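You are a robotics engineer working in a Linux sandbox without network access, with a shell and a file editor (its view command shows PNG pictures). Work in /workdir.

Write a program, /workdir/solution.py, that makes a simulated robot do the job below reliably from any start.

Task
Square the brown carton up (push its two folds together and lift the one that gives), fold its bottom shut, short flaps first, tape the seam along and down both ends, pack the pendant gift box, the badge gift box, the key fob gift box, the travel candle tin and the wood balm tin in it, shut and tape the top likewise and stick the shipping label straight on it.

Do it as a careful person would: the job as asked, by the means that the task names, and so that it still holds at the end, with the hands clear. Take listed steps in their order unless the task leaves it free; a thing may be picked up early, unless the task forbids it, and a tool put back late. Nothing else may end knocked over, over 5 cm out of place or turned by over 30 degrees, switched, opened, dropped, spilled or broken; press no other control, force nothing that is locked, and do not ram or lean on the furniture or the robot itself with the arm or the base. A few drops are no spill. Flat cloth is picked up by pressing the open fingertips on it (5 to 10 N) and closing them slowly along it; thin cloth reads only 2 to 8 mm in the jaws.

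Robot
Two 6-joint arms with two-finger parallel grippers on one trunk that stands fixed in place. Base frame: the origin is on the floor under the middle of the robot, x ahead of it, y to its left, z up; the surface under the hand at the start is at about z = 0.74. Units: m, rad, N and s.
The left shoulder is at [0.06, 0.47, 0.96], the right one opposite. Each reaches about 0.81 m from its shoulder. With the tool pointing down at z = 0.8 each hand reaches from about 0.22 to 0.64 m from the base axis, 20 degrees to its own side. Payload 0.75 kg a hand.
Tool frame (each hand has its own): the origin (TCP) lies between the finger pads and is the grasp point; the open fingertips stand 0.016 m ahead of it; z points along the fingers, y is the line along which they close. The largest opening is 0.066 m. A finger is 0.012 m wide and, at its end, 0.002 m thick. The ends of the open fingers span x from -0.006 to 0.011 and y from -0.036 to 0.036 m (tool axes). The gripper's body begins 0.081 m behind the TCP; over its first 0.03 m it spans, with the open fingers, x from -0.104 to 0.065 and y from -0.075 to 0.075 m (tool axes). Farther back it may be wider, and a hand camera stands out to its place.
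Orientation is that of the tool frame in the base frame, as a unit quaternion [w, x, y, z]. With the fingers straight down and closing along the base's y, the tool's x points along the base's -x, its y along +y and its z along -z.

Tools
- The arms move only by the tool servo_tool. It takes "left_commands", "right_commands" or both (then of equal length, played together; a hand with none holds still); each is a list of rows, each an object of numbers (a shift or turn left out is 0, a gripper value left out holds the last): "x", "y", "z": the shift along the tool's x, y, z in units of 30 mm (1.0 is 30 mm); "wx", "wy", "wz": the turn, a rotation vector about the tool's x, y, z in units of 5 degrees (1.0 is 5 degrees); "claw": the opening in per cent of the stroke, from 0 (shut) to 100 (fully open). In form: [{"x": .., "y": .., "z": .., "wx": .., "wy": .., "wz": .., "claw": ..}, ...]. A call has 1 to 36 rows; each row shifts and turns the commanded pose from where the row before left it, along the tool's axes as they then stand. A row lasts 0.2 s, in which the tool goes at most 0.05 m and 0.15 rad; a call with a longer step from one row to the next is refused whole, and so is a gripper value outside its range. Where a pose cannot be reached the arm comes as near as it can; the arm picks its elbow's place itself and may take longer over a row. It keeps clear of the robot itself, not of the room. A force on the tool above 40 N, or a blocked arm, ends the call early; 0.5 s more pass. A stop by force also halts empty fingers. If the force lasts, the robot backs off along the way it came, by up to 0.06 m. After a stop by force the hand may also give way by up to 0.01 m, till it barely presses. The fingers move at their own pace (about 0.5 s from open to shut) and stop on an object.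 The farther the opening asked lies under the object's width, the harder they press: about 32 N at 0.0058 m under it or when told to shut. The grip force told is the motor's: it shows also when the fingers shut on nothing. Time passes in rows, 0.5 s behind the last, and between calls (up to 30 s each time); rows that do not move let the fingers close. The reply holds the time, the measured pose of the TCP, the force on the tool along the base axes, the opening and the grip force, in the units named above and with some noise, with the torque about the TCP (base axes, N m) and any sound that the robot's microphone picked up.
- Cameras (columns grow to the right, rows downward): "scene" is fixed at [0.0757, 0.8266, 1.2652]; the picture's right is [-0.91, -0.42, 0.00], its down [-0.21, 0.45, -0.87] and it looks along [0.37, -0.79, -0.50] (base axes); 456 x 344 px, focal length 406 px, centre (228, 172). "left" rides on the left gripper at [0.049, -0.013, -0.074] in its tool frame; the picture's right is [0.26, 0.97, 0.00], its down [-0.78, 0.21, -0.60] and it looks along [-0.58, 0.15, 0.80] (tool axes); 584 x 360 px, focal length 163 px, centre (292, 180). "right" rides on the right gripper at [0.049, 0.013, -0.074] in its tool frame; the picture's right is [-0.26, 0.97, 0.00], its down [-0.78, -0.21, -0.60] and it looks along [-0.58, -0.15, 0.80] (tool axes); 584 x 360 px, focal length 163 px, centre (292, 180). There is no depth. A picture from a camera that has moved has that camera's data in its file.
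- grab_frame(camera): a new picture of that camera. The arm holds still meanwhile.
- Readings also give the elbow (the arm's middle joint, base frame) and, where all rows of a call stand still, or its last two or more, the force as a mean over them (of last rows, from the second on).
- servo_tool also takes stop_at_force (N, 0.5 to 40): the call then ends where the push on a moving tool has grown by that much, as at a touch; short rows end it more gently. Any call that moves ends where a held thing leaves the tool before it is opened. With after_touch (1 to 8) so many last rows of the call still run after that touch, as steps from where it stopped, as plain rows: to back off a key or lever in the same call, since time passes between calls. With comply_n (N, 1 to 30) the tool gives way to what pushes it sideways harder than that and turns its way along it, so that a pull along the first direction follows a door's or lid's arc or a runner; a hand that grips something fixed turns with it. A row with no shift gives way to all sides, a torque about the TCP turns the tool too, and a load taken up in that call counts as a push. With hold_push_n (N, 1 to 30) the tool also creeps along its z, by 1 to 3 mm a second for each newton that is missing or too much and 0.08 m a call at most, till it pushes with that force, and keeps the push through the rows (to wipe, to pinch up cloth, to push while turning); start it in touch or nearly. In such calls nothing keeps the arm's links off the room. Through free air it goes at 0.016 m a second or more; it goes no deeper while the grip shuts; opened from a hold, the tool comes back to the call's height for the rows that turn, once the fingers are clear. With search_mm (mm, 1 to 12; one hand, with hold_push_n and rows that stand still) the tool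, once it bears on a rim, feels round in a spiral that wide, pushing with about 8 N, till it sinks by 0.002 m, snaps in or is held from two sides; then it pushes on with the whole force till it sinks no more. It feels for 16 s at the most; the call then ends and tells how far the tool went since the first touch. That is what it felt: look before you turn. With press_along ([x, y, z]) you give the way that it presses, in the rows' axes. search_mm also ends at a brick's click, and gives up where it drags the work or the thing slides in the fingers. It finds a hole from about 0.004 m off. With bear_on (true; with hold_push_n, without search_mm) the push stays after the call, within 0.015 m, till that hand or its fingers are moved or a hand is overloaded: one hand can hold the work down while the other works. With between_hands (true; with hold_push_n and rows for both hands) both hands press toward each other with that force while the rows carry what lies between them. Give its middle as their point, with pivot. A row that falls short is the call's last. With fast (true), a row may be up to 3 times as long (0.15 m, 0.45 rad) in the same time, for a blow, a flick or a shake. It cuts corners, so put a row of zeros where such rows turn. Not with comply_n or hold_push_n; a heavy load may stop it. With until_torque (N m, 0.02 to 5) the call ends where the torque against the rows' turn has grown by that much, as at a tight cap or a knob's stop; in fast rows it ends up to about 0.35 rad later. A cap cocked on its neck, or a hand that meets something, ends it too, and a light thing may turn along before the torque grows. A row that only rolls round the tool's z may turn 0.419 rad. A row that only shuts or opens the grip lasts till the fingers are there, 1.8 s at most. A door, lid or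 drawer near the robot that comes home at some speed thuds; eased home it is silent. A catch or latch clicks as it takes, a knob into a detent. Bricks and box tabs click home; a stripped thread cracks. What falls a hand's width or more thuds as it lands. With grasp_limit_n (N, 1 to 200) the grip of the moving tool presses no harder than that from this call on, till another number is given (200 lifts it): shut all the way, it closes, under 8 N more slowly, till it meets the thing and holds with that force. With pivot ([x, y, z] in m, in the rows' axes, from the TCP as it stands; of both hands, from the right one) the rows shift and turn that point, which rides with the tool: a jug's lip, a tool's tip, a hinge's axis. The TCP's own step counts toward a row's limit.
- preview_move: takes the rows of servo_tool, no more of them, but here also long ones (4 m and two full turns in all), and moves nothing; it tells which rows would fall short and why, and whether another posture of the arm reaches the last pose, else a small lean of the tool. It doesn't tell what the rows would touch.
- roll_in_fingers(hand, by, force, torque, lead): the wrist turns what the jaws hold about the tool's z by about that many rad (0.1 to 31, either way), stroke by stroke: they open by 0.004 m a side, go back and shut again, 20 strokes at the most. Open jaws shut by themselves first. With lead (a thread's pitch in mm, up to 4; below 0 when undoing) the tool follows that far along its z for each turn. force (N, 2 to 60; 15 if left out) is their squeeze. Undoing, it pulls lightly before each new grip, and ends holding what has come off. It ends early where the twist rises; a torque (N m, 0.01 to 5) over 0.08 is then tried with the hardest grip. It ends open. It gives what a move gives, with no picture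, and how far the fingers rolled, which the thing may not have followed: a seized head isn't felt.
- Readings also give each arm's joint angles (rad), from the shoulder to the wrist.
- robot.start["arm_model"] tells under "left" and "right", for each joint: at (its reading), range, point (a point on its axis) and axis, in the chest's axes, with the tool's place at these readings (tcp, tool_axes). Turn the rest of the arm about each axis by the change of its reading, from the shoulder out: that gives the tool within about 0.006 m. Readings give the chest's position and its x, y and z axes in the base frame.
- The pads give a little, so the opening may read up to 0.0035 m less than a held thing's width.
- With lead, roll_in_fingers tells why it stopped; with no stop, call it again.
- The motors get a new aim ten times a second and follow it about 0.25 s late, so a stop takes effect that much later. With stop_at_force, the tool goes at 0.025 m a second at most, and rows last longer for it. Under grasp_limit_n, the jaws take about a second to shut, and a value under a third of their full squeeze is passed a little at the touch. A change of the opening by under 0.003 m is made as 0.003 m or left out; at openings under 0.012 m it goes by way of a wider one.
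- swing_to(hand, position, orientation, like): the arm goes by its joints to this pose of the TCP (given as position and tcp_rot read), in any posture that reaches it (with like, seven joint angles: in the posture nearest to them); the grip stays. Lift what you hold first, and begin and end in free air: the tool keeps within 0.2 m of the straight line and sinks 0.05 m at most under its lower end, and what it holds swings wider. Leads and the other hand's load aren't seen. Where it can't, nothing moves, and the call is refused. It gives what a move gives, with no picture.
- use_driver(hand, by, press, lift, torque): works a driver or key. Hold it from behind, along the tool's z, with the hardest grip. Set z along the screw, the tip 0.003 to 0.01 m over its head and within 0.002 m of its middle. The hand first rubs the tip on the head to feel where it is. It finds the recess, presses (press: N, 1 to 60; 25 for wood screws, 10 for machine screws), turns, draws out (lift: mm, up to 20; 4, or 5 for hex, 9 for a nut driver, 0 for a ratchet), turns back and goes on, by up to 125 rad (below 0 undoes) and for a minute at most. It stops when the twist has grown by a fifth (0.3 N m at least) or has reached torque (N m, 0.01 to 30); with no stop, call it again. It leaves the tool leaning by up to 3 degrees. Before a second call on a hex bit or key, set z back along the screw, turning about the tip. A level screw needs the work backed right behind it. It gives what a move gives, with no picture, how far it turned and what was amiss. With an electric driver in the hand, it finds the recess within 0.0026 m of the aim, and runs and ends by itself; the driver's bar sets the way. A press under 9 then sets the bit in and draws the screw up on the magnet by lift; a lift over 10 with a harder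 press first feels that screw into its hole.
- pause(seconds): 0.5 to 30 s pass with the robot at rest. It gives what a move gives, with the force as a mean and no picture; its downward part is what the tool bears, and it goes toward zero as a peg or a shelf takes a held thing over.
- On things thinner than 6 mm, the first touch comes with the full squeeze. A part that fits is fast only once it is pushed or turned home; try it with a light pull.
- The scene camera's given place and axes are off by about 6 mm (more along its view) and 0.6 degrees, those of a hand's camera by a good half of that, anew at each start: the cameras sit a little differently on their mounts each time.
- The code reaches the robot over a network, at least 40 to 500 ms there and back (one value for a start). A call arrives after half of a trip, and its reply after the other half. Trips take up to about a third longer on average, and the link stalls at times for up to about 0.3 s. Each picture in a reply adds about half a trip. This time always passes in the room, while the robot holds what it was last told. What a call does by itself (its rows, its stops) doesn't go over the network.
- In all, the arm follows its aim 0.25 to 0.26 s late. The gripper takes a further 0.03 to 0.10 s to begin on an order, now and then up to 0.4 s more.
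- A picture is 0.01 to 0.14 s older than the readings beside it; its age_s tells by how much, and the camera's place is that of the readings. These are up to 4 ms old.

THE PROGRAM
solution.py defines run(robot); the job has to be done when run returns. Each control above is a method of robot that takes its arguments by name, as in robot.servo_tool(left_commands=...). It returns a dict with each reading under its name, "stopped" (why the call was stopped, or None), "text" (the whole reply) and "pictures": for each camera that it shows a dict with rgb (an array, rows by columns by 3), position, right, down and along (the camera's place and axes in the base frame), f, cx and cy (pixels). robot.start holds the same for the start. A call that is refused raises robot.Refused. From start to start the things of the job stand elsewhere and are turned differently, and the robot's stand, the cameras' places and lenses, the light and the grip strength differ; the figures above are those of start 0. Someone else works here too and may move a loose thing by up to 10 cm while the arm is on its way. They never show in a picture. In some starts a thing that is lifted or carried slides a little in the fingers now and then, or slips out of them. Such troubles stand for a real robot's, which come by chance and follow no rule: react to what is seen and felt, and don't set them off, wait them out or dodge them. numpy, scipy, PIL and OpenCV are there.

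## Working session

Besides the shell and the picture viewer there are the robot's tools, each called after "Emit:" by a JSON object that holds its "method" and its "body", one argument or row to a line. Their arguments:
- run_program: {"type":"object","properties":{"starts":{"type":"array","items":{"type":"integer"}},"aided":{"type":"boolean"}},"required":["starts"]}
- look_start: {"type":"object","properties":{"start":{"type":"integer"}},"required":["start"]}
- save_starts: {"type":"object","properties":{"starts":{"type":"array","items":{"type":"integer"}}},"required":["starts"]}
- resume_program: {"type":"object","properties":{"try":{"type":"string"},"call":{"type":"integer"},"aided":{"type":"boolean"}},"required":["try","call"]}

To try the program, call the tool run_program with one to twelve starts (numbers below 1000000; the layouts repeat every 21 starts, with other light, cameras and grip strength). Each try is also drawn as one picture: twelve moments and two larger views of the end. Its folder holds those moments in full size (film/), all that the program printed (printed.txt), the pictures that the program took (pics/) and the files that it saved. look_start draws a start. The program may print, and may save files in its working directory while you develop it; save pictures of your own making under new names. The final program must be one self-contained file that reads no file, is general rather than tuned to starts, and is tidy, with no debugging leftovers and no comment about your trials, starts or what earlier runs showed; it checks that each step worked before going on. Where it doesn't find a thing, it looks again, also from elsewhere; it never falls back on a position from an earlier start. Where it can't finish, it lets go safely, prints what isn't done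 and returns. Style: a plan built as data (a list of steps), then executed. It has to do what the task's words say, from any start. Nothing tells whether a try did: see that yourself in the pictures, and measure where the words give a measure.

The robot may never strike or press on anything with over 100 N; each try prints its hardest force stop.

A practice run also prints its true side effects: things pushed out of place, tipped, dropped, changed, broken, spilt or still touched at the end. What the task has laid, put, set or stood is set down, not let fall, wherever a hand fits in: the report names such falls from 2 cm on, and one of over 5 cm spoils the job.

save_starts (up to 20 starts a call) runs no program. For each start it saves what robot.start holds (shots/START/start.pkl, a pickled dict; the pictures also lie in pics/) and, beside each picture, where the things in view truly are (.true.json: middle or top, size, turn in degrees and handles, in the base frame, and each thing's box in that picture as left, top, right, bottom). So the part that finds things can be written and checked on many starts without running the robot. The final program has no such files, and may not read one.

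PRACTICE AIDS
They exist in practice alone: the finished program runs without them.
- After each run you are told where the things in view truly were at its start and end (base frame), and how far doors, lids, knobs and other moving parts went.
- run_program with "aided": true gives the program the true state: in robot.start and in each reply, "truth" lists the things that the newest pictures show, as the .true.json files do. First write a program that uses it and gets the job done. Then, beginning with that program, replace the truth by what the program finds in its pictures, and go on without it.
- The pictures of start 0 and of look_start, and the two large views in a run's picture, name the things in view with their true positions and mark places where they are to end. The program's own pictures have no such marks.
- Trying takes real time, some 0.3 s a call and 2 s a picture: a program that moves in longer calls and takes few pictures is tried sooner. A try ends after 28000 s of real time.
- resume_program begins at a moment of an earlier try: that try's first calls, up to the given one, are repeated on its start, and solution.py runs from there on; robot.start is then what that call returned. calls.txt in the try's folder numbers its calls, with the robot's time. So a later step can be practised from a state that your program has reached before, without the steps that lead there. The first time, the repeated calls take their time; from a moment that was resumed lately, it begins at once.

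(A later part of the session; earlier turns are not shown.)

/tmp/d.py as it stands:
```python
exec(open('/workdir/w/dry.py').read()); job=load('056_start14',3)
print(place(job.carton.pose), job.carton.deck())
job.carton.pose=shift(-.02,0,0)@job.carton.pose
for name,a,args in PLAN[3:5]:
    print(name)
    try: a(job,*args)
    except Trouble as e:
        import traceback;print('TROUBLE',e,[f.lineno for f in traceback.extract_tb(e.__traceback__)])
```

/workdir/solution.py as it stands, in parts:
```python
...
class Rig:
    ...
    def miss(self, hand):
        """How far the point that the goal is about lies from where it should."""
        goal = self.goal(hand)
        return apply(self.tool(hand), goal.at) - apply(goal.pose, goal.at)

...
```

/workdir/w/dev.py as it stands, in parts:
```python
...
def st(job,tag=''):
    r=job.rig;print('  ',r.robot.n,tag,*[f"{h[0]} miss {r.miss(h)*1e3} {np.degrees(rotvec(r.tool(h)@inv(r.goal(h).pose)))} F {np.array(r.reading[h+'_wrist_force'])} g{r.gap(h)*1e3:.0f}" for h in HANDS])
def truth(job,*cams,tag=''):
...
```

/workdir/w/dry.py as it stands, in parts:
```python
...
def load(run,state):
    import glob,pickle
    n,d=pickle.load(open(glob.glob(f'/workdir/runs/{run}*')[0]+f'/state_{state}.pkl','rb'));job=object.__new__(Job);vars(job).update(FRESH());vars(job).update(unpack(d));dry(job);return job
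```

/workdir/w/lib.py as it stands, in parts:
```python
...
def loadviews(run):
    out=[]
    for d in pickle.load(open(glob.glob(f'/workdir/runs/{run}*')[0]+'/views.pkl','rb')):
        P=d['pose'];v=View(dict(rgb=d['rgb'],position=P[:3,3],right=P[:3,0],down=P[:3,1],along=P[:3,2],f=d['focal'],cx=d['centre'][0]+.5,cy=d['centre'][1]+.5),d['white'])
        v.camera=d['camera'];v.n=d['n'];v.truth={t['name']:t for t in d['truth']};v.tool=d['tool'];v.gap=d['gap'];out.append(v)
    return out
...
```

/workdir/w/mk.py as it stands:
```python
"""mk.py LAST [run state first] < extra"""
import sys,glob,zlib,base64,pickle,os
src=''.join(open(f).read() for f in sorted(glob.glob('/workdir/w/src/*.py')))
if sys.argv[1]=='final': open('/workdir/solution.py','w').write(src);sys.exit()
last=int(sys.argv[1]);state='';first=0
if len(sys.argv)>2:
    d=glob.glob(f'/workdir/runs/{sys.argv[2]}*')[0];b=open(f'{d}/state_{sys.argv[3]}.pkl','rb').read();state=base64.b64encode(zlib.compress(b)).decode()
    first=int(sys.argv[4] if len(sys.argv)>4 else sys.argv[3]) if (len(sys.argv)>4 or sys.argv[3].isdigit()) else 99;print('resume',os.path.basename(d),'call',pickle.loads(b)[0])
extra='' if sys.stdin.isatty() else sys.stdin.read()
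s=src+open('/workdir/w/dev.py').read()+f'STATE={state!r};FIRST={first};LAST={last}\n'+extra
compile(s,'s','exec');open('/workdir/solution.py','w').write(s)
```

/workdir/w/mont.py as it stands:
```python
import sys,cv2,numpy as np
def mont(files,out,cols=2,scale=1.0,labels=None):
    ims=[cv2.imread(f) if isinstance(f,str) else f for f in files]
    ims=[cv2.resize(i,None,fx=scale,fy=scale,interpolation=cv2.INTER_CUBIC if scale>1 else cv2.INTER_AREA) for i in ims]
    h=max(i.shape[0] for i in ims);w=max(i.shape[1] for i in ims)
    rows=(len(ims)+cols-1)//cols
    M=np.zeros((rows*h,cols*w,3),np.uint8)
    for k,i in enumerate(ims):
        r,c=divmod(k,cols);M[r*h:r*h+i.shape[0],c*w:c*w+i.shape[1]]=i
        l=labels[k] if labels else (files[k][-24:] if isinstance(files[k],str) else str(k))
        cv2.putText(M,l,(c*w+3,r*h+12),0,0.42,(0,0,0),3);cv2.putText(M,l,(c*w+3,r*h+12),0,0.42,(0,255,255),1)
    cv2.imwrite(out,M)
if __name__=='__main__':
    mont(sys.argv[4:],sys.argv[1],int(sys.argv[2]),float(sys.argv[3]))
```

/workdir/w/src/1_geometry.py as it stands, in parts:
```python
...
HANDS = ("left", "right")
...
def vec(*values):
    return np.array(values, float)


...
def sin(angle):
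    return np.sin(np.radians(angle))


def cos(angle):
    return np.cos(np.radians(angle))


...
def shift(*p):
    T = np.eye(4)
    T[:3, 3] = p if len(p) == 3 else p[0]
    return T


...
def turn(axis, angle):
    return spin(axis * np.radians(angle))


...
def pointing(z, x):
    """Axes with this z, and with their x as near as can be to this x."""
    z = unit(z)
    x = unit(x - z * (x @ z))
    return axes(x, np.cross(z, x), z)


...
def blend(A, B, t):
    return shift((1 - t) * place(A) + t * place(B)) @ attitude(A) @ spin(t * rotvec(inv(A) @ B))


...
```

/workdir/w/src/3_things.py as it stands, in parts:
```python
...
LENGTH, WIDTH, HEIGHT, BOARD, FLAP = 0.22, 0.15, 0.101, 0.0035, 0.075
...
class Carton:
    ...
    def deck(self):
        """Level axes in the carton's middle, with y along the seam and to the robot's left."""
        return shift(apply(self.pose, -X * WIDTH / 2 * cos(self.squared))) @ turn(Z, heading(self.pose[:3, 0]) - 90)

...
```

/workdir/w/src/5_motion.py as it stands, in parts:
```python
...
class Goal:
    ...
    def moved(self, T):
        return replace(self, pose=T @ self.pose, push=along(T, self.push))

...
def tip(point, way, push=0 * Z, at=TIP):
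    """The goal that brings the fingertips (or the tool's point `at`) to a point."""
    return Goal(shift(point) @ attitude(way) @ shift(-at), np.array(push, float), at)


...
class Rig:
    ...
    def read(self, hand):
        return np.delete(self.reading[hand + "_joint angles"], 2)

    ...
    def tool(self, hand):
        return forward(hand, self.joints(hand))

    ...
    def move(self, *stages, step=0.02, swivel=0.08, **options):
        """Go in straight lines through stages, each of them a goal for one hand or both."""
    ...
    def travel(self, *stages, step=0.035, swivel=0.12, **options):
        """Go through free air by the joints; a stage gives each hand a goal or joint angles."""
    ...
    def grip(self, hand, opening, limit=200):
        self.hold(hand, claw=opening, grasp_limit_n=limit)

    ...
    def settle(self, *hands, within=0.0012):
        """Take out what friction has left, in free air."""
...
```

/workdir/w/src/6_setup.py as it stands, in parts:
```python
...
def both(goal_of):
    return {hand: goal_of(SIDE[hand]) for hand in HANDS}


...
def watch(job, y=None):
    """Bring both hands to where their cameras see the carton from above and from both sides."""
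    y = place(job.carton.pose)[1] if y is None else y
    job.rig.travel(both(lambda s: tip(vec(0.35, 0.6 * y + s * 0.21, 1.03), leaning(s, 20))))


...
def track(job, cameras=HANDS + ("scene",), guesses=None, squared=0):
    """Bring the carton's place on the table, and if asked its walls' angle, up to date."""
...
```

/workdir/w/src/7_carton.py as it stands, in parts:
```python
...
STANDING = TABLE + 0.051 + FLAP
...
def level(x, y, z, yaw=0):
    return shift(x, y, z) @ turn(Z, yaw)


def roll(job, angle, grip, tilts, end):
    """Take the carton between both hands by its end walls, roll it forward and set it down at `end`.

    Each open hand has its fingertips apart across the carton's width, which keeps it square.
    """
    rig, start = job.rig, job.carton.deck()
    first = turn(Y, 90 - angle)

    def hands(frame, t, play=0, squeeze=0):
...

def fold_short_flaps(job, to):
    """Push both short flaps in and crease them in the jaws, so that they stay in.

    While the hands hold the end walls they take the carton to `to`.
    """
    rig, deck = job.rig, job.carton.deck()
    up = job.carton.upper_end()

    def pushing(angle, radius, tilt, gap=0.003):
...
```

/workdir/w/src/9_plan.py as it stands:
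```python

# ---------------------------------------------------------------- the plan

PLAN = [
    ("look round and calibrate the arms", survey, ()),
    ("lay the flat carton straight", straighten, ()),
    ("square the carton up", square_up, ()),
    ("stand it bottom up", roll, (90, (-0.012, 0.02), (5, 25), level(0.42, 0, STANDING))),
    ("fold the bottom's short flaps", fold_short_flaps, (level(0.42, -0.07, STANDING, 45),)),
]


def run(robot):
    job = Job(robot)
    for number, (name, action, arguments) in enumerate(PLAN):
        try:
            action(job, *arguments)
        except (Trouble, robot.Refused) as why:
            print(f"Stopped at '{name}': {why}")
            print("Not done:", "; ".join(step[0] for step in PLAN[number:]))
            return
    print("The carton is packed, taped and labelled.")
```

```bash
cd /workdir; sed -n '/^def run/,$p' runs/026_*/solution.py | head -30; cut -c1-170 runs/026_*/printed.txt | head -24; cat runs/026_*/calls.txt | tail -16; for r in 051 052 053 054 055 056; do echo == $r; grep ">>" runs/${r}_*/printed.txt | sed 's/.*wall/w/' | tr '\n' ' '; done
```

```text
def run(robot):
    b=Bot(robot);show(b,('scene',),())
    tl=lambda: pt(b,'left');tr=lambda: pt(b,'right',-.033)
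    l0,r0=tl(),tr();print(l0,r0)
    x=.425;zl=l0[2];th0=61
    w=lambda th,s: A(0,-s*np.cos(rad(th)),s*np.sin(rad(th)))
    off=r0-(l0+A(0,-.22,0)+w(th0,.145));print(off)
    def st(th,sh,s,tL,tR,dz=0,sq=.006):
        a=l0+A(0,-sh,0)
        return tip(a+w(th,s)+A(0,-sq,dz),RL(tL)),tip(a+A(0,-.22+sq,0)+w(th,.145)+off,RR(tR),y=-.033)
    def to(*S):
        P=[st(*s) for s in S]
        b.go(left=[p[0] for p in P],right=[p[1] for p in P],step=.008,ang=.05,quiet=True)
        print(S[-1],'L',np.round(tl(),3),b.F('left'),'R',np.round(tr(),3),b.F('right'),'d %.3f'%np.linalg.norm(tl()-tr()),b.last['stopped']);show(b,('scene',),())
    to((64,.05,0,32,22,-.004),(68,.1,0,36,25,-.004))
    to((76,.1,0,44,30,-.004),(86,.1,0,46,35,-.004))
    to((88,.1,.02,55,40),(92,.1,.05,70,45))
    to((100,.1,.055,75,50),(108,.1,.06,80,55))
    to((116,.1,.065,85,60),(124,.1,.07,90,60))
    to((110,.1,.07,85,60,0,0),(95,.1,.07,80,60,0,-.005),(80,.1,.07,80,60,0,-.03))
   >> 1 C [0.426, 0.119, 0.75] yaw -88.0 tilt 4; lewa 60.6; bawa 119.4; riwa 60.6; leto -0; lebo -0; babo -0; ribo -0; bato -0
[0.42975419 0.23413941 0.7475467 ] [ 0.42917397 -0.05747986  0.89554578]
[-0.00058021 -0.00132187  0.02117922]
(68, 0.1, 0, 36, 25, -0.004) L [0.43  0.127 0.75 ] [-5.2  6.9  4.9] R [ 0.426 -0.13   0.894] [ 7.4  4.1 -0.6] d 0.295 None
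   >> 3 C [0.425, 0.012, 0.743] yaw -89.0 tilt 1; lewa 77.8; bawa 102.2; leto -0; riwa 77.8; lebo -0; babo 0; bato 0; ribo -0
(86, 0.1, 0, 46, 35, -0.004) L [0.431 0.12  0.752] [2.  0.6 1.2] R [ 0.426 -0.093  0.909] [-4.3 -5.8 -0.4] d 0.264 None
   >> 5 C [0.426, 0.001, 0.749] yaw -89.0 tilt 4; lewa 93.1; leto -0; bawa 86.9; lebo -0; riwa 93.1; babo 0; bato 0; ribo -0
(92, 0.1, 0.05, 70, 45) L [0.428 0.121 0.805] [1.5 1.3 0.4] R [ 0.426 -0.071  0.911] [3.9 2.2 1. ] d 0.219 None
   >> 7 C [0.435, -0.009, 0.766] yaw -86.0 tilt 7; lewa 110.7; leto -0; lebo -0; bawa 69.3; riwa 110.7; bato 0; rito -0; babo 0
(108, 0.1, 0.06, 80, 55) L [0.427 0.136 0.812] [0.8 0.4 0. ] R [ 0.428 -0.034  0.91 ] [-0.9 -2.4  1.9] d 0.196 None
   >> 9 C [0.435, 0.0, 0.776] yaw -86.0 tilt 11; lewa 123; leto -0; lebo -0; bawa 57; riwa 123; bato 0; rito -0; babo 0
(124, 0.1, 0.07, 90, 60) L [0.417 0.144 0.822] [-6.6  0.4 15.5] R [ 0.444 -0.013  0.89 ] [ -5.1 -13.7   4.4] d 0.174 None
   >> 11 C [0.435, 0.008, 0.776] yaw -80.0 tilt 10; lewa 135; leto -0; lebo -0; bawa 45; riwa 135; bato 0; rito -0; babo 0
(80, 0.1, 0.07, 80, 60, 0, -0.03) L [0.423 0.14  0.814] [ 6.  -2.2 -5.1] R [ 0.425 -0.131  0.904] [ 7.5  2.4 -3. ] d 0.286 None
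   >> 13 C [0.413, 0.009, 0.742] yaw -92.0 tilt 0; lewa 85.8; leto -0; lebo -0; riwa 85.8; bawa 94.2; rito -0; bato 0; ribo -0
12 21.5 s servo_tool
13 22.0 s grab_frame
14 25.5 s servo_tool
15 25.9 s grab_frame
16 30.1 s servo_tool
17 30.5 s grab_frame
18 32.8 s servo_tool
19 33.2 s grab_frame
20 36.4 s servo_tool
21 36.8 s grab_frame
22 39.1 s servo_tool
23 39.5 s grab_frame
24 42.0 s servo_tool
25 42.4 s grab_frame
26 47.5 s servo_tool
27 47.9 s grab_frame
== 051
w 6.5 w 13.300000000000011 w 54.3 w 74.8 w 104.1 w 122.1 w 134.0 w 67.3 w 67.0 == 052
w 80.4 w 106.2 w 135.0 w 105.7 w 72.2 w 71.6 w 71.6 w 65.5 w 65.5 w 65.5 w 65.5 w 65.5 w 65.5 w 65.3 w 65.3 w 65.3 w 65.3 w 65.3 w 65.3 w 65.3 w 65.3 == 053
w 96.5 w 39.3 w 52.1 w 57.9 w 44.3 w 45.0 w 33.5 w 34.3 w 38.0 w 43.6 w 36.3 w 51.6 w 57.7 w 43.1 w 43.3 w 32.2 w 34.8 w 38.0 w 43.7 w 36.6 w 36.6 == 054
w 96.4 w 45.900000000000006 w 45.900000000000006 w 45.900000000000006 w 45.900000000000006 w 45.900000000000006 w 45.900000000000006 w 45.900000000000006 w 45.900000000000006 w 45.900000000000006 w 45.900000000000006 == 055
w 62.4 w 135.0 w 110.1 w 90.5 w 82.8 w 76.4 == 056
w 68.4 w 135.0 w 108.4 w 88.0 w 81.7 
```

```bash
cd /workdir; python3 - <<'E'
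exec(open('w/lib.py').read())
V=[v for v in loadviews('060') if v.n in (76,77,78)]
mont([v.rgb[...,::-1].copy() for v in V],'w/a.png',3,1,[str(v.n)+v.camera for v in V])
for v in V[:1]:
    for h in HANDS: print(h,v.tool[h].round(3))
for v in V:
    for k,t in v.truth.items():
        if 'wall' in k or k=='brown carton': print(k,{a:b for a,b in t.items() if a in('centre','axis','now','yaw','pivot')})
E
```

```text
left [[-0.42 -0.9   0.14  0.43]
 [-0.33  0.01 -0.94  0.12]
 [ 0.85 -0.44 -0.3   0.93]
 [ 0.    0.    0.    1.  ]]
right [[-0.41  0.9   0.16  0.43]
 [ 0.34 -0.01  0.94 -0.14]
 [ 0.85  0.44 -0.3   0.93]
 [ 0.    0.    0.    1.  ]]
brown carton {'centre': [0.348, -0.009, 0.876], 'yaw': -88.0}
brown carton right wall {'centre': [0.421, -0.122, 0.912], 'axis': [-0.44, 0.0, 0.9], 'pivot': [0.354, -0.119, 0.879], 'now': 86.7}
brown carton left wall {'centre': [0.412, 0.102, 0.908], 'axis': [-0.44, 0.0, 0.9], 'pivot': [0.48, 0.099, 0.941], 'now': 86.7}
brown carton back wall {'centre': [0.486, -0.011, 0.944], 'axis': [-0.44, 0.0, 0.9], 'pivot': [0.488, -0.121, 0.945], 'now': 93.3}
brown carton {'centre': [0.348, -0.009, 0.876], 'yaw': -88.0}
brown carton right wall {'centre': [0.421, -0.122, 0.912], 'axis': [-0.44, 0.0, 0.9], 'pivot': [0.354, -0.119, 0.879], 'now': 86.8}
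brown carton left wall {'centre': [0.413, 0.102, 0.908], 'axis': [-0.44, 0.0, 0.9], 'pivot': [0.48, 0.099, 0.941], 'now': 86.8}
brown carton back wall {'centre': [0.486, -0.011, 0.944], 'axis': [-0.44, 0.0, 0.9], 'pivot': [0.488, -0.121, 0.945], 'now': 93.2}
brown carton {'centre': [0.348, -0.009, 0.876], 'yaw': -88.0}
brown carton right wall {'centre': [0.421, -0.121, 0.912], 'axis': [-0.44, 0.0, 0.9], 'pivot': [0.354, -0.119, 0.879], 'now': 86.8}
brown carton left wall {'centre': [0.413, 0.102, 0.908], 'axis': [-0.44, 0.0, 0.9], 'pivot': [0.48, 0.099, 0.942], 'now': 86.8}
brown carton back wall {'centre': [0.486, -0.011, 0.944], 'axis': [-0.44, 0.0, 0.9], 'pivot': [0.488, -0.121, 0.946], 'now': 93.2}
```

View /workdir/w/a.png

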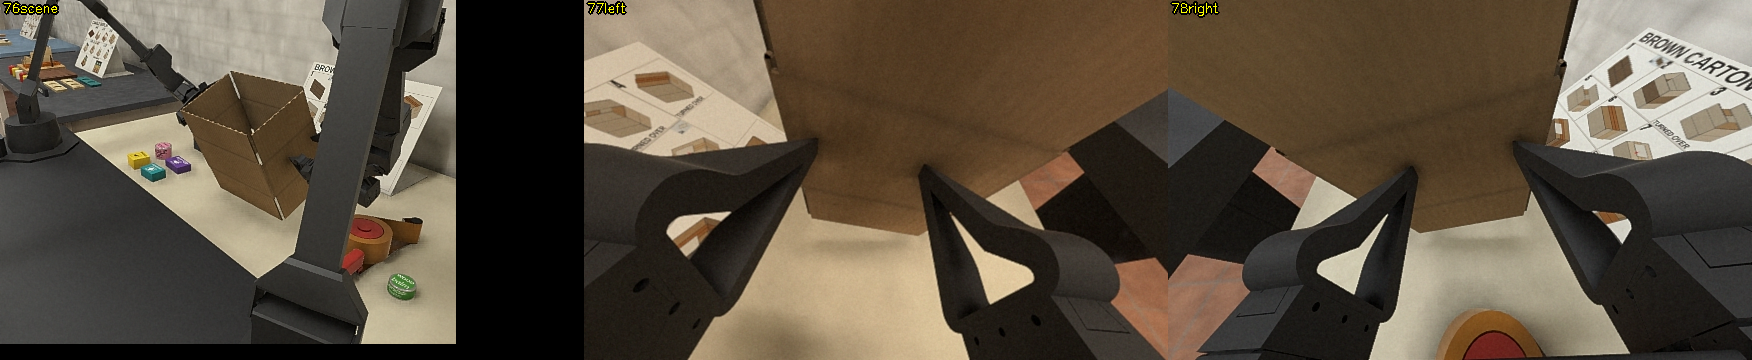

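```bash
cd /workdir; python3 w/mk.py 2 058 3 <<'E'
def extra(job):
    rig, start = job.rig, job.carton.deck();grip=(-.012,.02);end=level(.42,-.02,STANDING)
    def hands(frame, t, play=0, squeeze=0,tilt=0,lat=0):
        return both(lambda s: tip(vec(grip[0], s * ((LENGTH + BOARD) / 2 + play), grip[1]),
                                  pointing(vec(sin(tilt), -s * cos(tilt), 0), -X), -s * squeeze * Y+s*lat*Z).moved(frame @ turn(Y, t * 90)))
    def aloft(frame): return shift(0, 0, 0.912 - frame[2, 3]) @ frame
    rig.travel(hands(shift(0.11 * Z) @ start, 0, 0.035), claw=100)
    rig.move(hands(shift(0.03 * Z) @ start, 0, 0.018), hands(start, 0, 0.014))
    rig.settle(*HANDS)
    rig.move(hands(start, 0), hands(start, 0, 0, 9), step=0.004)
    for ts in np.array_split(np.linspace(0, 1, 13), 3):
        rig.move(*[hands(blend(aloft(start), aloft(end), t), t, 0, 9) for t in ts], step=0.015); st(job); truth(job, 'scene')
    for sq,tilt,lat in((9,0,2),(9,0,0),(13,0,0),(9,0,0),(9,8,0),(9,16,0),(9,22,0),(9,28,0),(9,35,0)):
        rig.move(hands(aloft(end),1,0,sq,tilt,lat)); st(job,(sq,tilt,lat)); truth(job, 'scene')
E
```

```text
resume 058_start14 call 63
```

Emit:
{"method": "resume_program", "body": {
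  "try": "058_start14",
  "call": 63,
  "aided": true
}}

```text
start 14: the program ran to its end; ended at 175 s after 30 calls; force stops 0; side effects: order carton left bottom is still touched; order carton right bottom is still touched; picture: runs/062_start14/film.png
truly, at the start (base frame, m): brown carton middle [0.425, 0.105, 0.742], turned -90.0 degrees; pendant gift box middle [0.31, 0.295, 0.753], turned -86.0 degrees; brown carton inside top [0.38, 0.105, 0.818], turned -90.0 degrees; badge gift box middle [0.315, 0.39, 0.756], turned -96.0 degrees; key fob gift box middle [0.395, 0.3, 0.751], turned -93.0 degrees; travel candle tin middle [0.405, 0.4, 0.759], turned -90.0 degrees; wood balm tin middle [0.435, -0.39, 0.752], turned -90.0 degrees; shipping label middle [0.54, 0.34, 0.815], turned -90.0 degrees; brown carton back bottom flap middle [0.336, -0.045, 0.751], turned to 0.0 degrees (shut 90.0, open 0.0); brown carton right bottom flap middle [0.34, -0.08, 0.744], turned to -0.0 degrees (shut 90.0, open 0.0); brown carton front bottom flap middle [0.336, 0.105, 0.742], turned to 0.0 degrees (shut 90.0, open 0.0); brown carton back wall middle [0.425, -0.045, 0.751], turned to 178.0 degrees (shut 90.0, open 0.0); brown carton left bottom flap middle [0.34, 0.14, 0.748], turned to 0.0 degrees (shut 90.0, open 0.0); brown carton left wall middle [0.425, 0.14, 0.748], turned to 2.0 degrees (shut 90.0, open 0.0); brown carton back top flap middle [0.514, -0.045, 0.751], turned to 0.0 degrees (shut 90.0, open 0.0); label feeder middle [0.566, 0.34, 0.777], turned -90.0 degrees
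truly, at the end (base frame, m): brown carton middle [0.317, -0.026, 0.866], turned -54.0 degrees; pendant gift box middle [0.31, 0.295, 0.753], turned -86.0 degrees; brown carton inside top [0.379, 0.019, 0.911], turned -54.0 degrees; badge gift box middle [0.315, 0.39, 0.756], turned -96.0 degrees; key fob gift box middle [0.395, 0.3, 0.751], turned -93.0 degrees; travel candle tin middle [0.405, 0.4, 0.759], turned -90.0 degrees; wood balm tin middle [0.435, -0.39, 0.752], turned -90.0 degrees; shipping label middle [0.54, 0.34, 0.815], turned -90.0 degrees; brown carton right bottom flap middle [0.458, -0.113, 0.951], turned to 1.2 degrees (shut 90.0, open 0.0); brown carton right wall middle [0.458, -0.114, 0.866], turned to 55.8 degrees (shut 90.0, open 0.0); brown carton left bottom flap middle [0.329, 0.068, 0.951], turned to 1.2 degrees (shut 90.0, open 0.0); brown carton back bottom flap middle [0.47, -0.019, 0.955], turned to 0.1 degrees (shut 90.0, open 0.0); brown carton left wall middle [0.329, 0.069, 0.866], turned to 55.8 degrees (shut 90.0, open 0.0); brown carton back wall middle [0.47, -0.019, 0.866], turned to 124.2 degrees (shut 90.0, open 0.0); brown carton front bottom flap middle [0.317, -0.026, 0.955], turned to -0.1 degrees (shut 90.0, open 0.0); brown carton right top flap middle [0.458, -0.114, 0.782], turned to 0.0 degrees (shut 90.0, open 0.0)
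truly, parts that move: brown carton back bottom flap turns from 90 (shut) to 0 (open) degrees: 0 at the start, 0 to 0.1 on the way, 0.1 at the end; brown carton right bottom flap turns from 90 (shut) to 0 (open) degrees: -0 at the start, -0 to 1.2 on the way, 1.2 at the end; brown carton front bottom flap turns from 90 (shut) to 0 (open) degrees: 0 at the start, -0.1 to 0 on the way, -0.1 at the end; brown carton back wall turns from 90 (shut) to 0 (open) degrees: 178 at the start, 89.3 to 178 on the way, 124.2 at the end; brown carton left bottom flap turns from 90 (shut) to 0 (open) degrees: 0 at the start, 0 to 1.2 on the way, 1.2 at the end; brown carton left wall turns from 90 (shut) to 0 (open) degrees: 2 at the start, 2 to 90.7 on the way, 55.8 at the end; brown carton back top flap turns from 90 (shut) to 0 (open) degrees: 0 at the start, 0 to 0 on the way, 0 at the end; brown carton right wall turns from 90 (shut) to 0 (open) degrees: 80.9 at the start, 55.8 to 90.7 on the way, 55.8 at the end
0.4 est-true [ -3.7  13.8 -94. ] [ -0.2 -59.8  -0.5] wall 89.3
   74  l miss [-2.4 -0.4 -0.1] [ 0.3 -0.4 -0.4] F [-6.5 12.3  1.7] g66 r miss [ 1.2 -2.   0.9] [ 0.1 -0.5  0.2] F [ -4.  -11.8   2.1] g66
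   >> 75  c [418.1 -22.9 914.4] yaw 0.4 est-true [ -5.5  14.2 -96.4] [  0.3 -89.9  -0.3] wall 89.0
   76 (9, 0, 2) l miss [0.7 0.6 1. ] [ 0.  -0.3  0.2] F [-5.1 11.6  1.9] g66 r miss [-0.3 -1.2 -0. ] [ 0.  -0.3  0.5] F [ 2.6 -8.9  1.7] g66
   >> 77  c [419.  -21.6 914.8] yaw -0.8 est-true [ -6.4  12.9 -96.8] [ -1.  -89.8   0.2] wall 90.7
   78 (9, 0, 0) l miss [0.2 0.5 1.3] [ 0.  -0.4  0. ] F [1.1 9.2 1. ] g66 r miss [-0.1 -0.2  0.9] [ 0.1 -0.6  0.6] F [ -5.3 -11.    2. ] g66
   >> 79  c [419.  -21.7 914.6] yaw -0.3 est-true [ -6.4  13.  -96.6] [ -0.3 -89.6   0.1] wall 90.1
   80 (13, 0, 0) l miss [-1.1  0.6  0.3] [ 0.2 -0.4 -0.2] F [-3.6 16.3  1.5] g66 r miss [ 1.  -0.2  0.3] [ 0.1 -0.3  0.3] F [ -1.3 -16.    0.4] g66
   >> 81  c [419.4 -21.8 914.6] yaw 0.1 est-true [ -6.7  13.1 -96.6] [  0.2 -89.8   0.1] wall 89.5
   82 (9, 0, 0) l miss [-1.4  0.5  1.3] [ 0.  -0.5 -0.4] F [2.1 8.6 1.9] g66 r miss [ 1.  -0.2  0.3] [ 0.1 -0.3  0.3] F [ 1.  -9.5 -0.8] g66
   >> 83  c [419.1 -21.7 914.6] yaw 0.2 est-true [ -6.5  12.9 -96.6] [  0.  -89.7  -0.3] wall 89.2
   84 (9, 8, 0) l miss [-1.   0.5 -2.1] [ 0.3 -0.3 -0.1] F [ 5.2  6.9 -6. ] g66 r miss [ 1.3 -2.3  0.4] [-0.2 -0.3 -0. ] F [ 5.3 -8.3 -4.1] g66
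   >> 85  c [418.9 -22.8 913.4] yaw 0.3 est-true [ -6.3  14.1 -95.4] [  0.4 -89.8  -0. ] wall 89.0
   86 (9, 16, 0) l miss [-0.   1.5 -1.1] [ 0.2 -0.6 -0.2] F [ 0.2 10.8 -5. ] g66 r miss [ 2.4 -2.8  0.7] [ 0.1 -0.7 -0. ] F [ 1.1 -9.7 -4.9] g66
   >> 87  c [420.  -22.8 913.5] yaw 0.2 est-true [ -7.4  14.1 -95.5] [  0.4 -89.6   0. ] wall 89.0
   88 (9, 22, 0) l miss [-17.3 -18.4   2.8] [-0.3 -0.1 -2.4] F [ 0.3  0.1 -4.8] g66 r miss [-13.3  16.6   3.9] [ 0.3 -0.2  2.7] F [ 0.7 -0.2 -3.7] g66
   >> 89  front [0.317, -0.027, 0.866] yaw 36.0 tilt 90 est [412.6  -8.7 742. ] 0.0 81 wall 56.5
   90 (9, 28, 0) l miss [-14.9 -17.    3.1] [-0.6 -0.1 -2.1] F [-0.7  1.4 -4.4] g66 r miss [-11.6  15.8   2.2] [ 0.4 -0.2  2.4] F [-0.3 -0.6 -3.5] g66
   >> 91  front [0.317, -0.027, 0.866] yaw 36.0 tilt 90 est [412.6  -8.7 742. ] 0.0 81 wall 56.5
   92 (9, 35, 0) l miss [-14.6 -17.2   3. ] [-0.6 -0.4 -1.8] F [ 0.3  1.4 -4.1] g66 r miss [-11.4  15.7   3.2] [ 0.5 -0.5  2.1] F [ 0.3 -1.  -3.6] g66
   >> 93  front [0.317, -0.026, 0.866] yaw 36.0 tilt 90 est [412.6  -8.7 742. ] 0.0 81 wall 55.8
```

```bash
cd /workdir; python3 - <<'E'
s=open('/workdir/solution.py').read()
e=s[s.index('def extra(job):'):]
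e=e.replace("for sq,tilt,lat in((9,0,2),(9,0,0),(13,0,0),(9,0,0),(9,8,0),(9,16,0),(9,22,0),(9,28,0),(9,35,0)):","for sq,tilt,lat in [(9,t,0) for t in (-5,8,14,16,17,18,19,20,21,22,24,27,30)]:")
e=e.replace("step=0.015); st(job); truth(job, 'scene')","step=0.015)")
e=e.replace("st(job,(sq,tilt,lat)); truth(job, 'scene')","st(job,tilt); truth(job, 'scene')\n        if abs(rig.miss('left')[1])>.01: break")
open('/tmp/e.py','w').write(e)
E
python3 w/mk.py 2 058 3 </tmp/e.py
```

```text
resume 058_start14 call 63
```

Emit:
{"method": "resume_program", "body": {
  "try": "058_start14",
  "call": 63,
  "aided": true
}}

```text
start 14: the program ran to its end; ended at 168 s after 21 calls; force stops 0; side effects: order carton left bottom is still touched; order carton right bottom is still touched; picture: runs/063_start14/film.png
truly, at the start (base frame, m): brown carton middle [0.425, 0.105, 0.742], turned -90.0 degrees; pendant gift box middle [0.31, 0.295, 0.753], turned -86.0 degrees; brown carton inside top [0.38, 0.105, 0.818], turned -90.0 degrees; badge gift box middle [0.315, 0.39, 0.756], turned -96.0 degrees; key fob gift box middle [0.395, 0.3, 0.751], turned -93.0 degrees; travel candle tin middle [0.405, 0.4, 0.759], turned -90.0 degrees; wood balm tin middle [0.435, -0.39, 0.752], turned -90.0 degrees; shipping label middle [0.54, 0.34, 0.815], turned -90.0 degrees; brown carton back bottom flap middle [0.336, -0.045, 0.751], turned to 0.0 degrees (shut 90.0, open 0.0); brown carton right bottom flap middle [0.34, -0.08, 0.744], turned to -0.0 degrees (shut 90.0, open 0.0); brown carton front bottom flap middle [0.336, 0.105, 0.742], turned to 0.0 degrees (shut 90.0, open 0.0); brown carton back wall middle [0.425, -0.045, 0.751], turned to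 178.0 degrees (shut 90.0, open 0.0); brown carton left bottom flap middle [0.34, 0.14, 0.748], turned to 0.0 degrees (shut 90.0, open 0.0); brown carton left wall middle [0.425, 0.14, 0.748], turned to 2.0 degrees (shut 90.0, open 0.0); brown carton back top flap middle [0.514, -0.045, 0.751], turned to 0.0 degrees (shut 90.0, open 0.0); label feeder middle [0.566, 0.34, 0.777], turned -90.0 degrees
truly, at the end (base frame, m): brown carton middle [0.308, -0.027, 0.866], turned -55.0 degrees; pendant gift box middle [0.31, 0.295, 0.753], turned -86.0 degrees; brown carton inside top [0.371, 0.017, 0.911], turned -55.0 degrees; badge gift box middle [0.315, 0.39, 0.756], turned -96.0 degrees; key fob gift box middle [0.395, 0.3, 0.751], turned -93.0 degrees; travel candle tin middle [0.405, 0.4, 0.759], turned -90.0 degrees; wood balm tin middle [0.435, -0.39, 0.752], turned -90.0 degrees; shipping label middle [0.54, 0.34, 0.815], turned -90.0 degrees; brown carton right bottom flap middle [0.448, -0.113, 0.951], turned to 2.5 degrees (shut 90.0, open 0.0); brown carton right wall middle [0.448, -0.115, 0.866], turned to 56.9 degrees (shut 90.0, open 0.0); brown carton left bottom flap middle [0.322, 0.068, 0.951], turned to 1.1 degrees (shut 90.0, open 0.0); brown carton back bottom flap middle [0.461, -0.019, 0.955], turned to -0.0 degrees (shut 90.0, open 0.0); brown carton left wall middle [0.322, 0.069, 0.866], turned to 56.9 degrees (shut 90.0, open 0.0); brown carton back wall middle [0.461, -0.019, 0.866], turned to 123.1 degrees (shut 90.0, open 0.0); brown carton right top flap middle [0.448, -0.115, 0.782], turned to 0.0 degrees (shut 90.0, open 0.0); brown carton front bottom flap middle [0.308, -0.027, 0.955], turned to 0.0 degrees (shut 90.0, open 0.0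)
truly, parts that move: brown carton back bottom flap turns from 90 (shut) to 0 (open) degrees: 0 at the start, 0 to 0 on the way, -0 at the end; brown carton right bottom flap turns from 90 (shut) to 0 (open) degrees: -0 at the start, -0 to 2.8 on the way, 2.5 at the end; brown carton front bottom flap turns from 90 (shut) to 0 (open) degrees: 0 at the start, 0 to 0 on the way, 0 at the end; brown carton back wall turns from 90 (shut) to 0 (open) degrees: 178 at the start, 90.2 to 178 on the way, 123.1 at the end; brown carton left bottom flap turns from 90 (shut) to 0 (open) degrees: 0 at the start, 0 to 1.1 on the way, 1.1 at the end; brown carton left wall turns from 90 (shut) to 0 (open) degrees: 2 at the start, 2 to 89.8 on the way, 56.9 at the end; brown carton back top flap turns from 90 (shut) to 0 (open) degrees: 0 at the start, 0 to 0 on the way, 0 at the end; brown carton right wall turns from 90 (shut) to 0 (open) degrees: 80.9 at the start, 56.9 to 89.8 on the way, 56.9 at the end
   73 -5 l miss [-1.8 -0.6  0.3] [ 0.5 -0.4 -0.3] F [-5.  11.8  3.1] g66 r miss [ 2.3 -2.8  0. ] [-0.2 -0.5 -0. ] F [ -4.2 -10.9   2.9] g66
   >> 74  c [419.4 -23.3 914.5] yaw 0.4 est-true [ -6.7  14.6 -96.5] [ -0.1 -89.6  -0.6] wall 88.9
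   75 8 l miss [-2.2 -0.3 -1.6] [ 0.2 -0.5 -0.3] F [ 4.   7.1 -5.7] g66 r miss [ 1.5 -2.9  0.1] [ 0.1 -0.4 -0. ] F [ 5.  -7.9 -4.8] g66
   >> 76  c [418.3 -23.  913. ] yaw 0.1 est-true [ -5.7  14.3 -95. ] [  0.1 -90.   -0.1] wall 89.5
   77 14 l miss [ 0.1  1.  -1.1] [-0.1 -0.6  0. ] F [ 0.1  9.6 -5.8] g66 r miss [ 2.7 -2.6  0.1] [ 0.1 -0.6  0.2] F [ 0.1 -9.2 -4.3] g66
   >> 78  c [420.4 -23.1 913.2] yaw 0.4 est-true [ -7.7  14.3 -95.2] [  0.4 -89.8  -0.3] wall 89.0
   79 16 l miss [ 0.2  0.8 -0.1] [ 0.1 -0.9  0. ] F [ 0.8  9.6 -5.1] g66 r miss [ 3.2 -3.5  0.1] [-0.1 -0.6 -0.1] F [ 0.  -9.8 -4.9] g66
   >> 80  c [420.8 -23.3 913.7] yaw 0.3 est-true [ -8.2  14.5 -95.7] [  0.2 -89.5  -0.3] wall 89.0
   81 17 l miss [ 0.7  1.6 -1.1] [ 0.3 -0.8 -0.2] F [-0.4  9.9 -5.6] g66 r miss [ 3.1 -2.7  0.4] [ 0.1 -0.5 -0.1] F [  0.2 -10.3  -4.9] g66
   >> 82  c [420.9 -22.8 913.5] yaw 0.3 est-true [ -8.3  14.1 -95.5] [  0.4 -89.7  -0. ] wall 88.9
   83 18 l miss [-15.4 -16.1   1.8] [-0.1 -0.6 -2.2] F [ 0.   0.6 -4.5] g66 r miss [-10.4  14.6   2.9] [ 0.2 -0.6  2.3] F [ 0.4 -0.5 -4.3] g66
   >> 84  front [0.308, -0.027, 0.866] yaw 35.0 tilt 90 est [412.6  -8.7 742. ] 0.0 81 wall 56.900000000000006 rb 2
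```

```bash
cd /workdir; python3 - <<'E'
p='w/src/7_carton.py';s=open(p).read()
a=s.index("def roll(");b=s.index("def fold_short_flaps")
s=s[:a]+'''def roll(job, first, last, grip, end):
    """Take the carton between both hands by its end walls, roll it and set it down at `end`.

    The hands roll from `first` to `last`: at 0 their cameras face the robot, at 90 upward.
    Their fingertips are apart across the carton's width, which keeps it square, and nearly
    at right angles to the walls, where they hold best.
    """
    rig, start = job.rig, job.carton.deck()

    def hands(frame, t, play=0, squeeze=0):
        angle = first + t * (last - first)
        tilt = 9 * sin(angle)
        return both(lambda s: tip(vec(grip, s * ((LENGTH + BOARD) / 2 + play), 0.02),
                                  pointing(vec(sin(tilt), -s * cos(tilt), 0), -X), -s * squeeze * Y)
                    .moved(frame @ turn(Y, angle)))

    def aloft(frame):
        return shift(0, 0, 0.905 - frame[2, 3]) @ frame

    rig.travel(hands(shift(0.11 * Z) @ start, 0, 0.035), claw=100)
    rig.move(hands(shift(0.03 * Z) @ start, 0, 0.018), hands(start, 0, 0.014))
    rig.settle(*HANDS)
    rig.move(hands(start, 0), hands(start, 0, 0, 10), step=0.004)
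    rig.move(*[hands(blend(aloft(start), aloft(end), t), t, 0, 10) for t in np.linspace(0, 1, 13)], step=0.015); st(job); truth(job, 'scene')
    rig.move(hands(shift(0.012 * Z) @ end, 1, 0, 10), step=0.012)
    rig.move(hands(shift(-0.002 * Z) @ end, 1, 0, 10), step=0.004); st(job); truth(job, 'scene')
    rig.move(*[hands(end, 1, 0, squeeze) for squeeze in (8, 6, 4, 2, 0)], hands(end, 1, 0.014), step=0.002)
    rig.move(hands(shift(0.02 * Z) @ end, 1, 0.025), hands(shift(0.11 * Z) @ end, 1, 0.045))
    job.carton = replace(job.carton, pose=end @ turn(Y, last - first) @ inv(start) @ job.carton.pose, squared=88)
    watch(job)
    track(job, squared=4)


'''+s[b:]
open(p,'w').write(s)
p='w/src/9_plan.py';s=open(p).read()
s=s.replace("(90, (-0.012, 0.02), (5, 25), level(0.42, 0, STANDING))","(0, 90, -0.03, level(0.39, 0, STANDING))")
open(p,'w').write(s)
E
python3 w/mk.py 4 058 3 </dev/null; sed -i "s/056_start14/058_start14/;/print(place/d;/job.carton.pose=/d" /tmp/d.py; python3 /tmp/d.py | cut -c1-250
```

```text
resume 058_start14 call 63
stand it bottom up
  line [886] left 7 rows to [385.6 120.8 838. ] q [0.43, 0.82, 1.99, 1.98, 1.43, -1.27] low 0.760 right 7 rows to [ 385.7 -162.7  838. ] q [0.32, 0.8, 2.05, 1.88, 1.48, -1.29] low 0.760
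  line [888] left 5 rows to [385.6 106.8 838. ] q [0.46, 0.82, 1.97, 2.01, 1.42, -1.25] low 0.760 right 5 rows to [ 385.7 -148.7  838. ] q [0.36, 0.81, 2.03, 1.91, 1.47, -1.29] low 0.760
fold the bottom's short flaps
  line [916] hands 0.045
  line [918] hands 0.041
  line [919] hands 0.058
  line [920] hands 0.058
  line [921] hands 0.064
  line [922] hands 0.062
  line [924] right 11 rows to [ 497.6 -143.3  887.4] q [0.6, 0.78, 0.95, 0.1, 1.44, -0.2] reach 0.564
  line [926] right 1 rows to [ 490.6 -136.3  894.3] q [0.6, 0.78, 0.93, 0.17, 1.47, -0.21] reach 0.566 hands 0.065
  line [927] right 5 rows to [ 492.8 -138.6  958.3] q [0.52, 0.82, 0.67, 0.38, 1.74, -0.22] reach 0.589
  line [928] right 11 rows to [ 480.1 -141.3 1032.7] q [0.67, 0.17, 1.6, -0.01, 0.67, 0.03] reach 0.578
```

Emit:
{"method": "resume_program", "body": {
  "try": "058_start14",
  "call": 63,
  "aided": true
}}

```text
start 14: the program ran to its end; ended at 204 s after 35 calls; force stops 0; side effects: none; picture: runs/064_start14/film.png
truly, at the start (base frame, m): brown carton middle [0.425, 0.105, 0.742], turned -90.0 degrees; pendant gift box middle [0.31, 0.295, 0.753], turned -86.0 degrees; brown carton inside top [0.38, 0.105, 0.818], turned -90.0 degrees; badge gift box middle [0.315, 0.39, 0.756], turned -96.0 degrees; key fob gift box middle [0.395, 0.3, 0.751], turned -93.0 degrees; travel candle tin middle [0.405, 0.4, 0.759], turned -90.0 degrees; wood balm tin middle [0.435, -0.39, 0.752], turned -90.0 degrees; shipping label middle [0.54, 0.34, 0.815], turned -90.0 degrees; brown carton back bottom flap middle [0.336, -0.045, 0.751], turned to 0.0 degrees (shut 90.0, open 0.0); brown carton right bottom flap middle [0.34, -0.08, 0.744], turned to -0.0 degrees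 (shut 90.0, open 0.0); brown carton front bottom flap middle [0.336, 0.105, 0.742], turned to 0.0 degrees (shut 90.0, open 0.0); brown carton back wall middle [0.425, -0.045, 0.751], turned to 178.0 degrees (shut 90.0, open 0.0); brown carton left bottom flap middle [0.34, 0.14, 0.748], turned to 0.0 degrees (shut 90.0, open 0.0); brown carton left wall middle [0.425, 0.14, 0.748], turned to 2.0 degrees (shut 90.0, open 0.0); brown carton back top flap middle [0.514, -0.045, 0.751], turned to 0.0 degrees (shut 90.0, open 0.0); label feeder middle [0.566, 0.34, 0.777], turned -90.0 degrees
truly, at the end (base frame, m): brown carton middle [0.358, -0.129, 0.866], turned -45.0 degrees; pendant gift box middle [0.31, 0.295, 0.753], turned -86.0 degrees; brown carton inside top [0.412, -0.075, 0.911], turned -45.0 degrees; badge gift box middle [0.315, 0.39, 0.756], turned -96.0 degrees; key fob gift box middle [0.395, 0.3, 0.751], turned -93.0 degrees; travel candle tin middle [0.405, 0.4, 0.759], turned -90.0 degrees; wood balm tin middle [0.435, -0.39, 0.752], turned -90.0 degrees; shipping label middle [0.54, 0.34, 0.815], turned -90.0 degrees; brown carton front bottom flap middle [0.358, -0.129, 0.955], turned to 0.0 degrees (shut 90.0, open 0.0); brown carton right bottom flap middle [0.466, -0.128, 0.91], turned to 95.4 degrees (shut 90.0, open 0.0); brown carton left bottom flap middle [0.361, -0.024, 0.909], turned to 95.8 degrees (shut 90.0, open 0.0); brown carton back bottom flap middle [0.469, -0.023, 0.955], turned to 0.0 degrees (shut 90.0, open 0.0); brown carton left wall middle [0.335, 0.003, 0.866], turned to 88.7 degrees (shut 90.0, open 0.0); brown carton right wall middle [0.493, -0.155, 0.866], turned to 88.7 degrees (shut 90.0, open 0.0); brown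 carton back wall middle [0.469, -0.023, 0.866], turned to 91.3 degrees (shut 90.0, open 0.0); brown carton front top flap middle [0.359, -0.129, 0.778], turned to 1.0 degrees (shut 90.0, open 0.0)
truly, parts that move: brown carton back bottom flap turns from 90 (shut) to 0 (open) degrees: 0 at the start, 0 to 0 on the way, 0 at the end; brown carton right bottom flap turns from 90 (shut) to 0 (open) degrees: -0 at the start, -0 to 172 on the way, 95.4 at the end; brown carton front bottom flap turns from 90 (shut) to 0 (open) degrees: 0 at the start, 0 to 0 on the way, 0 at the end; brown carton back wall turns from 90 (shut) to 0 (open) degrees: 178 at the start, 89.9 to 178 on the way, 91.3 at the end; brown carton left bottom flap turns from 90 (shut) to 0 (open) degrees: 0 at the start, 0 to 172 on the way, 95.8 at the end; brown carton left wall turns from 90 (shut) to 0 (open) degrees: 2 at the start, 2 to 90.1 on the way, 88.7 at the end; brown carton back top flap turns from 90 (shut) to 0 (open) degrees: 0 at the start, 0 to 0 on the way, 0 at the end; brown carton right wall turns from 90 (shut) to 0 (open) degrees: 80.9 at the start, 80.9 to 90.1 on the way, 88.7 at the end
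   68  l miss [-1.   1.2 -1.6] [ 0.2 -0.8 -0.2] F [-5.3 14.1  0.8] g66 r miss [ 2.  -2.3 -0.7] [ 0.  -0.7 -0. ] F [ -6.  -13.7   1.6] g66
   >> 69  c [389.6  -2.5 905.4] yaw -0.0 est-true [ 23.   -6.3 -87.4] [  0.3 -89.6   0.3] wall 89.4
   71  l miss [0.3 1.2 1.1] [-0.2 -0.6  0.2] F [-4.1 15.6  4. ] g66 r miss [ 2.8 -2.5  0.1] [ 0.1 -0.2  0.1] F [ -5.4 -15.8   3.1] g66
   >> 72  c [390.5  -2.  866.2] yaw -0.2 est-true [ 22.1  -6.8 -48.2] [ -0.1 -90.1   0.2] wall 90.1
      match [ -1.2 -11.8   0.2   1. ] [0.3 0.9 0.2 0.4] 683 0.99
[3] stand it bottom up: done, call 78, t 166.2
   >> 78  c [388.9  -2.5 866.2] yaw -0.1 est-true [-0.   2.9 -0.2] [-0.   0.   0.2] wall 89.5
   81  l miss [-1.9 -4.7  3.4] [-1.  -0.3 -0. ] F [-5.6  1.9  2.3] g0 r miss [-2.2  6.2  5.6] [ 1.  -0.2  0.2] F [-3.7 -1.1  2.3] g0
   >> 82  c [378.9  -2.7 866.1] yaw -0.2 est-true [ 9.9  3.1 -0.1] [-0.2 -0.   0.4] wall 88.9 lb 121 rb 117
   87  l miss [0.3 2.6 0.1] [0.2 0.1 0. ] F [-6.   7.6 -0.2] g8 r miss [ 0.9 -2.   1. ] [-0.1 -0.2 -0.3] F [-5.6 -7.1  0.3] g8
   >> 88  c [382.1  -2.3 866.6] yaw 0.3 est-true [ 6.7  2.7 -0.6] [ 0.  -0.2 -0.2] wall 89.0 lb 172 rb 172
   90  l miss [-1.3  1.1 -0.4] [ 0.1  0.1 -0.4] F [-5.5  8.5 -0.9] g16 r miss [-0.6  0.4  1.7] [-0.1  0.  -0.1] F [-9.1 -6.1 -1.2] g15
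   >> 91  c [413.8 -76.5 866.4] yaw 44.6 est-true [-24.9  76.9  -0.4] [ -0.1  -0.  -44.4] wall 88.9 lb 163 rb 162
      match [-7.  -2.8 -0.2 -0.5] [0.3 0.5 0.3 0.4] 466 0.92
[4] fold the bottom's short flaps: done, call 98, t 202.2
   >> 98  c [413.4 -76.  866.1] yaw 44.5 est-true [-1.4  4.1 -0.1] [ 0.1 -0.2  0.3] wall 88.7 lb 96 rb 95
```

```bash
cd /workdir; python3 - <<'E'
exec(open('w/lib.py').read())
V=loadviews('057')
print([(v.n,v.camera) for v in V]);print(V[0].truth.get('red tape gun'))
W=loadviews('058');print([(v.n,v.camera) for v in W])
mont([v.rgb[::-1,::-1,::-1].copy() for v in V[:4]],'w/a.png',2,1.2,[str(v.n) for v in V])
import json
for t in json.load(open('shots/0/pics/000_scene.true.json')):
    if 'carton' not in t['name']: print(t)
E
```

```text
[(58, 'right'), (60, 'right'), (62, 'right'), (64, 'right'), (66, 'right'), (68, 'right')]
{'name': 'red tape gun', 'centre': [0.449, -0.283, 0.769], 'size': [0.307, 0.125, 0.058], 'yaw': 5.0, 'tilt': 0, 'foot_top_z': [0.74, 0.798], 'handles': [[0.357, -0.308, 0.769]]}
[(3, 'scene'), (5, 'left'), (7, 'left'), (9, 'left'), (11, 'left'), (13, 'left'), (15, 'left'), (18, 'right'), (20, 'right'), (22, 'right'), (24, 'right'), (26, 'right'), (28, 'right'), (31, 'left'), (32, 'right'), (33, 'scene'), (39, 'left'), (40, 'right'), (41, 'scene'), (50, 'scene'), (52, 'scene'), (54, 'scene'), (56, 'scene'), (61, 'left'), (62, 'right'), (63, 'scene'), (70, 'scene'), (72, 'scene'), (75, 'scene'), (79, 'left'), (80, 'right'), (81, 'scene'), (82, 'scene')]Traceback (most recent call last):
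  File "<stdin>", line 8, in <module>
TypeError: string indices must be integers, not 'str'
```

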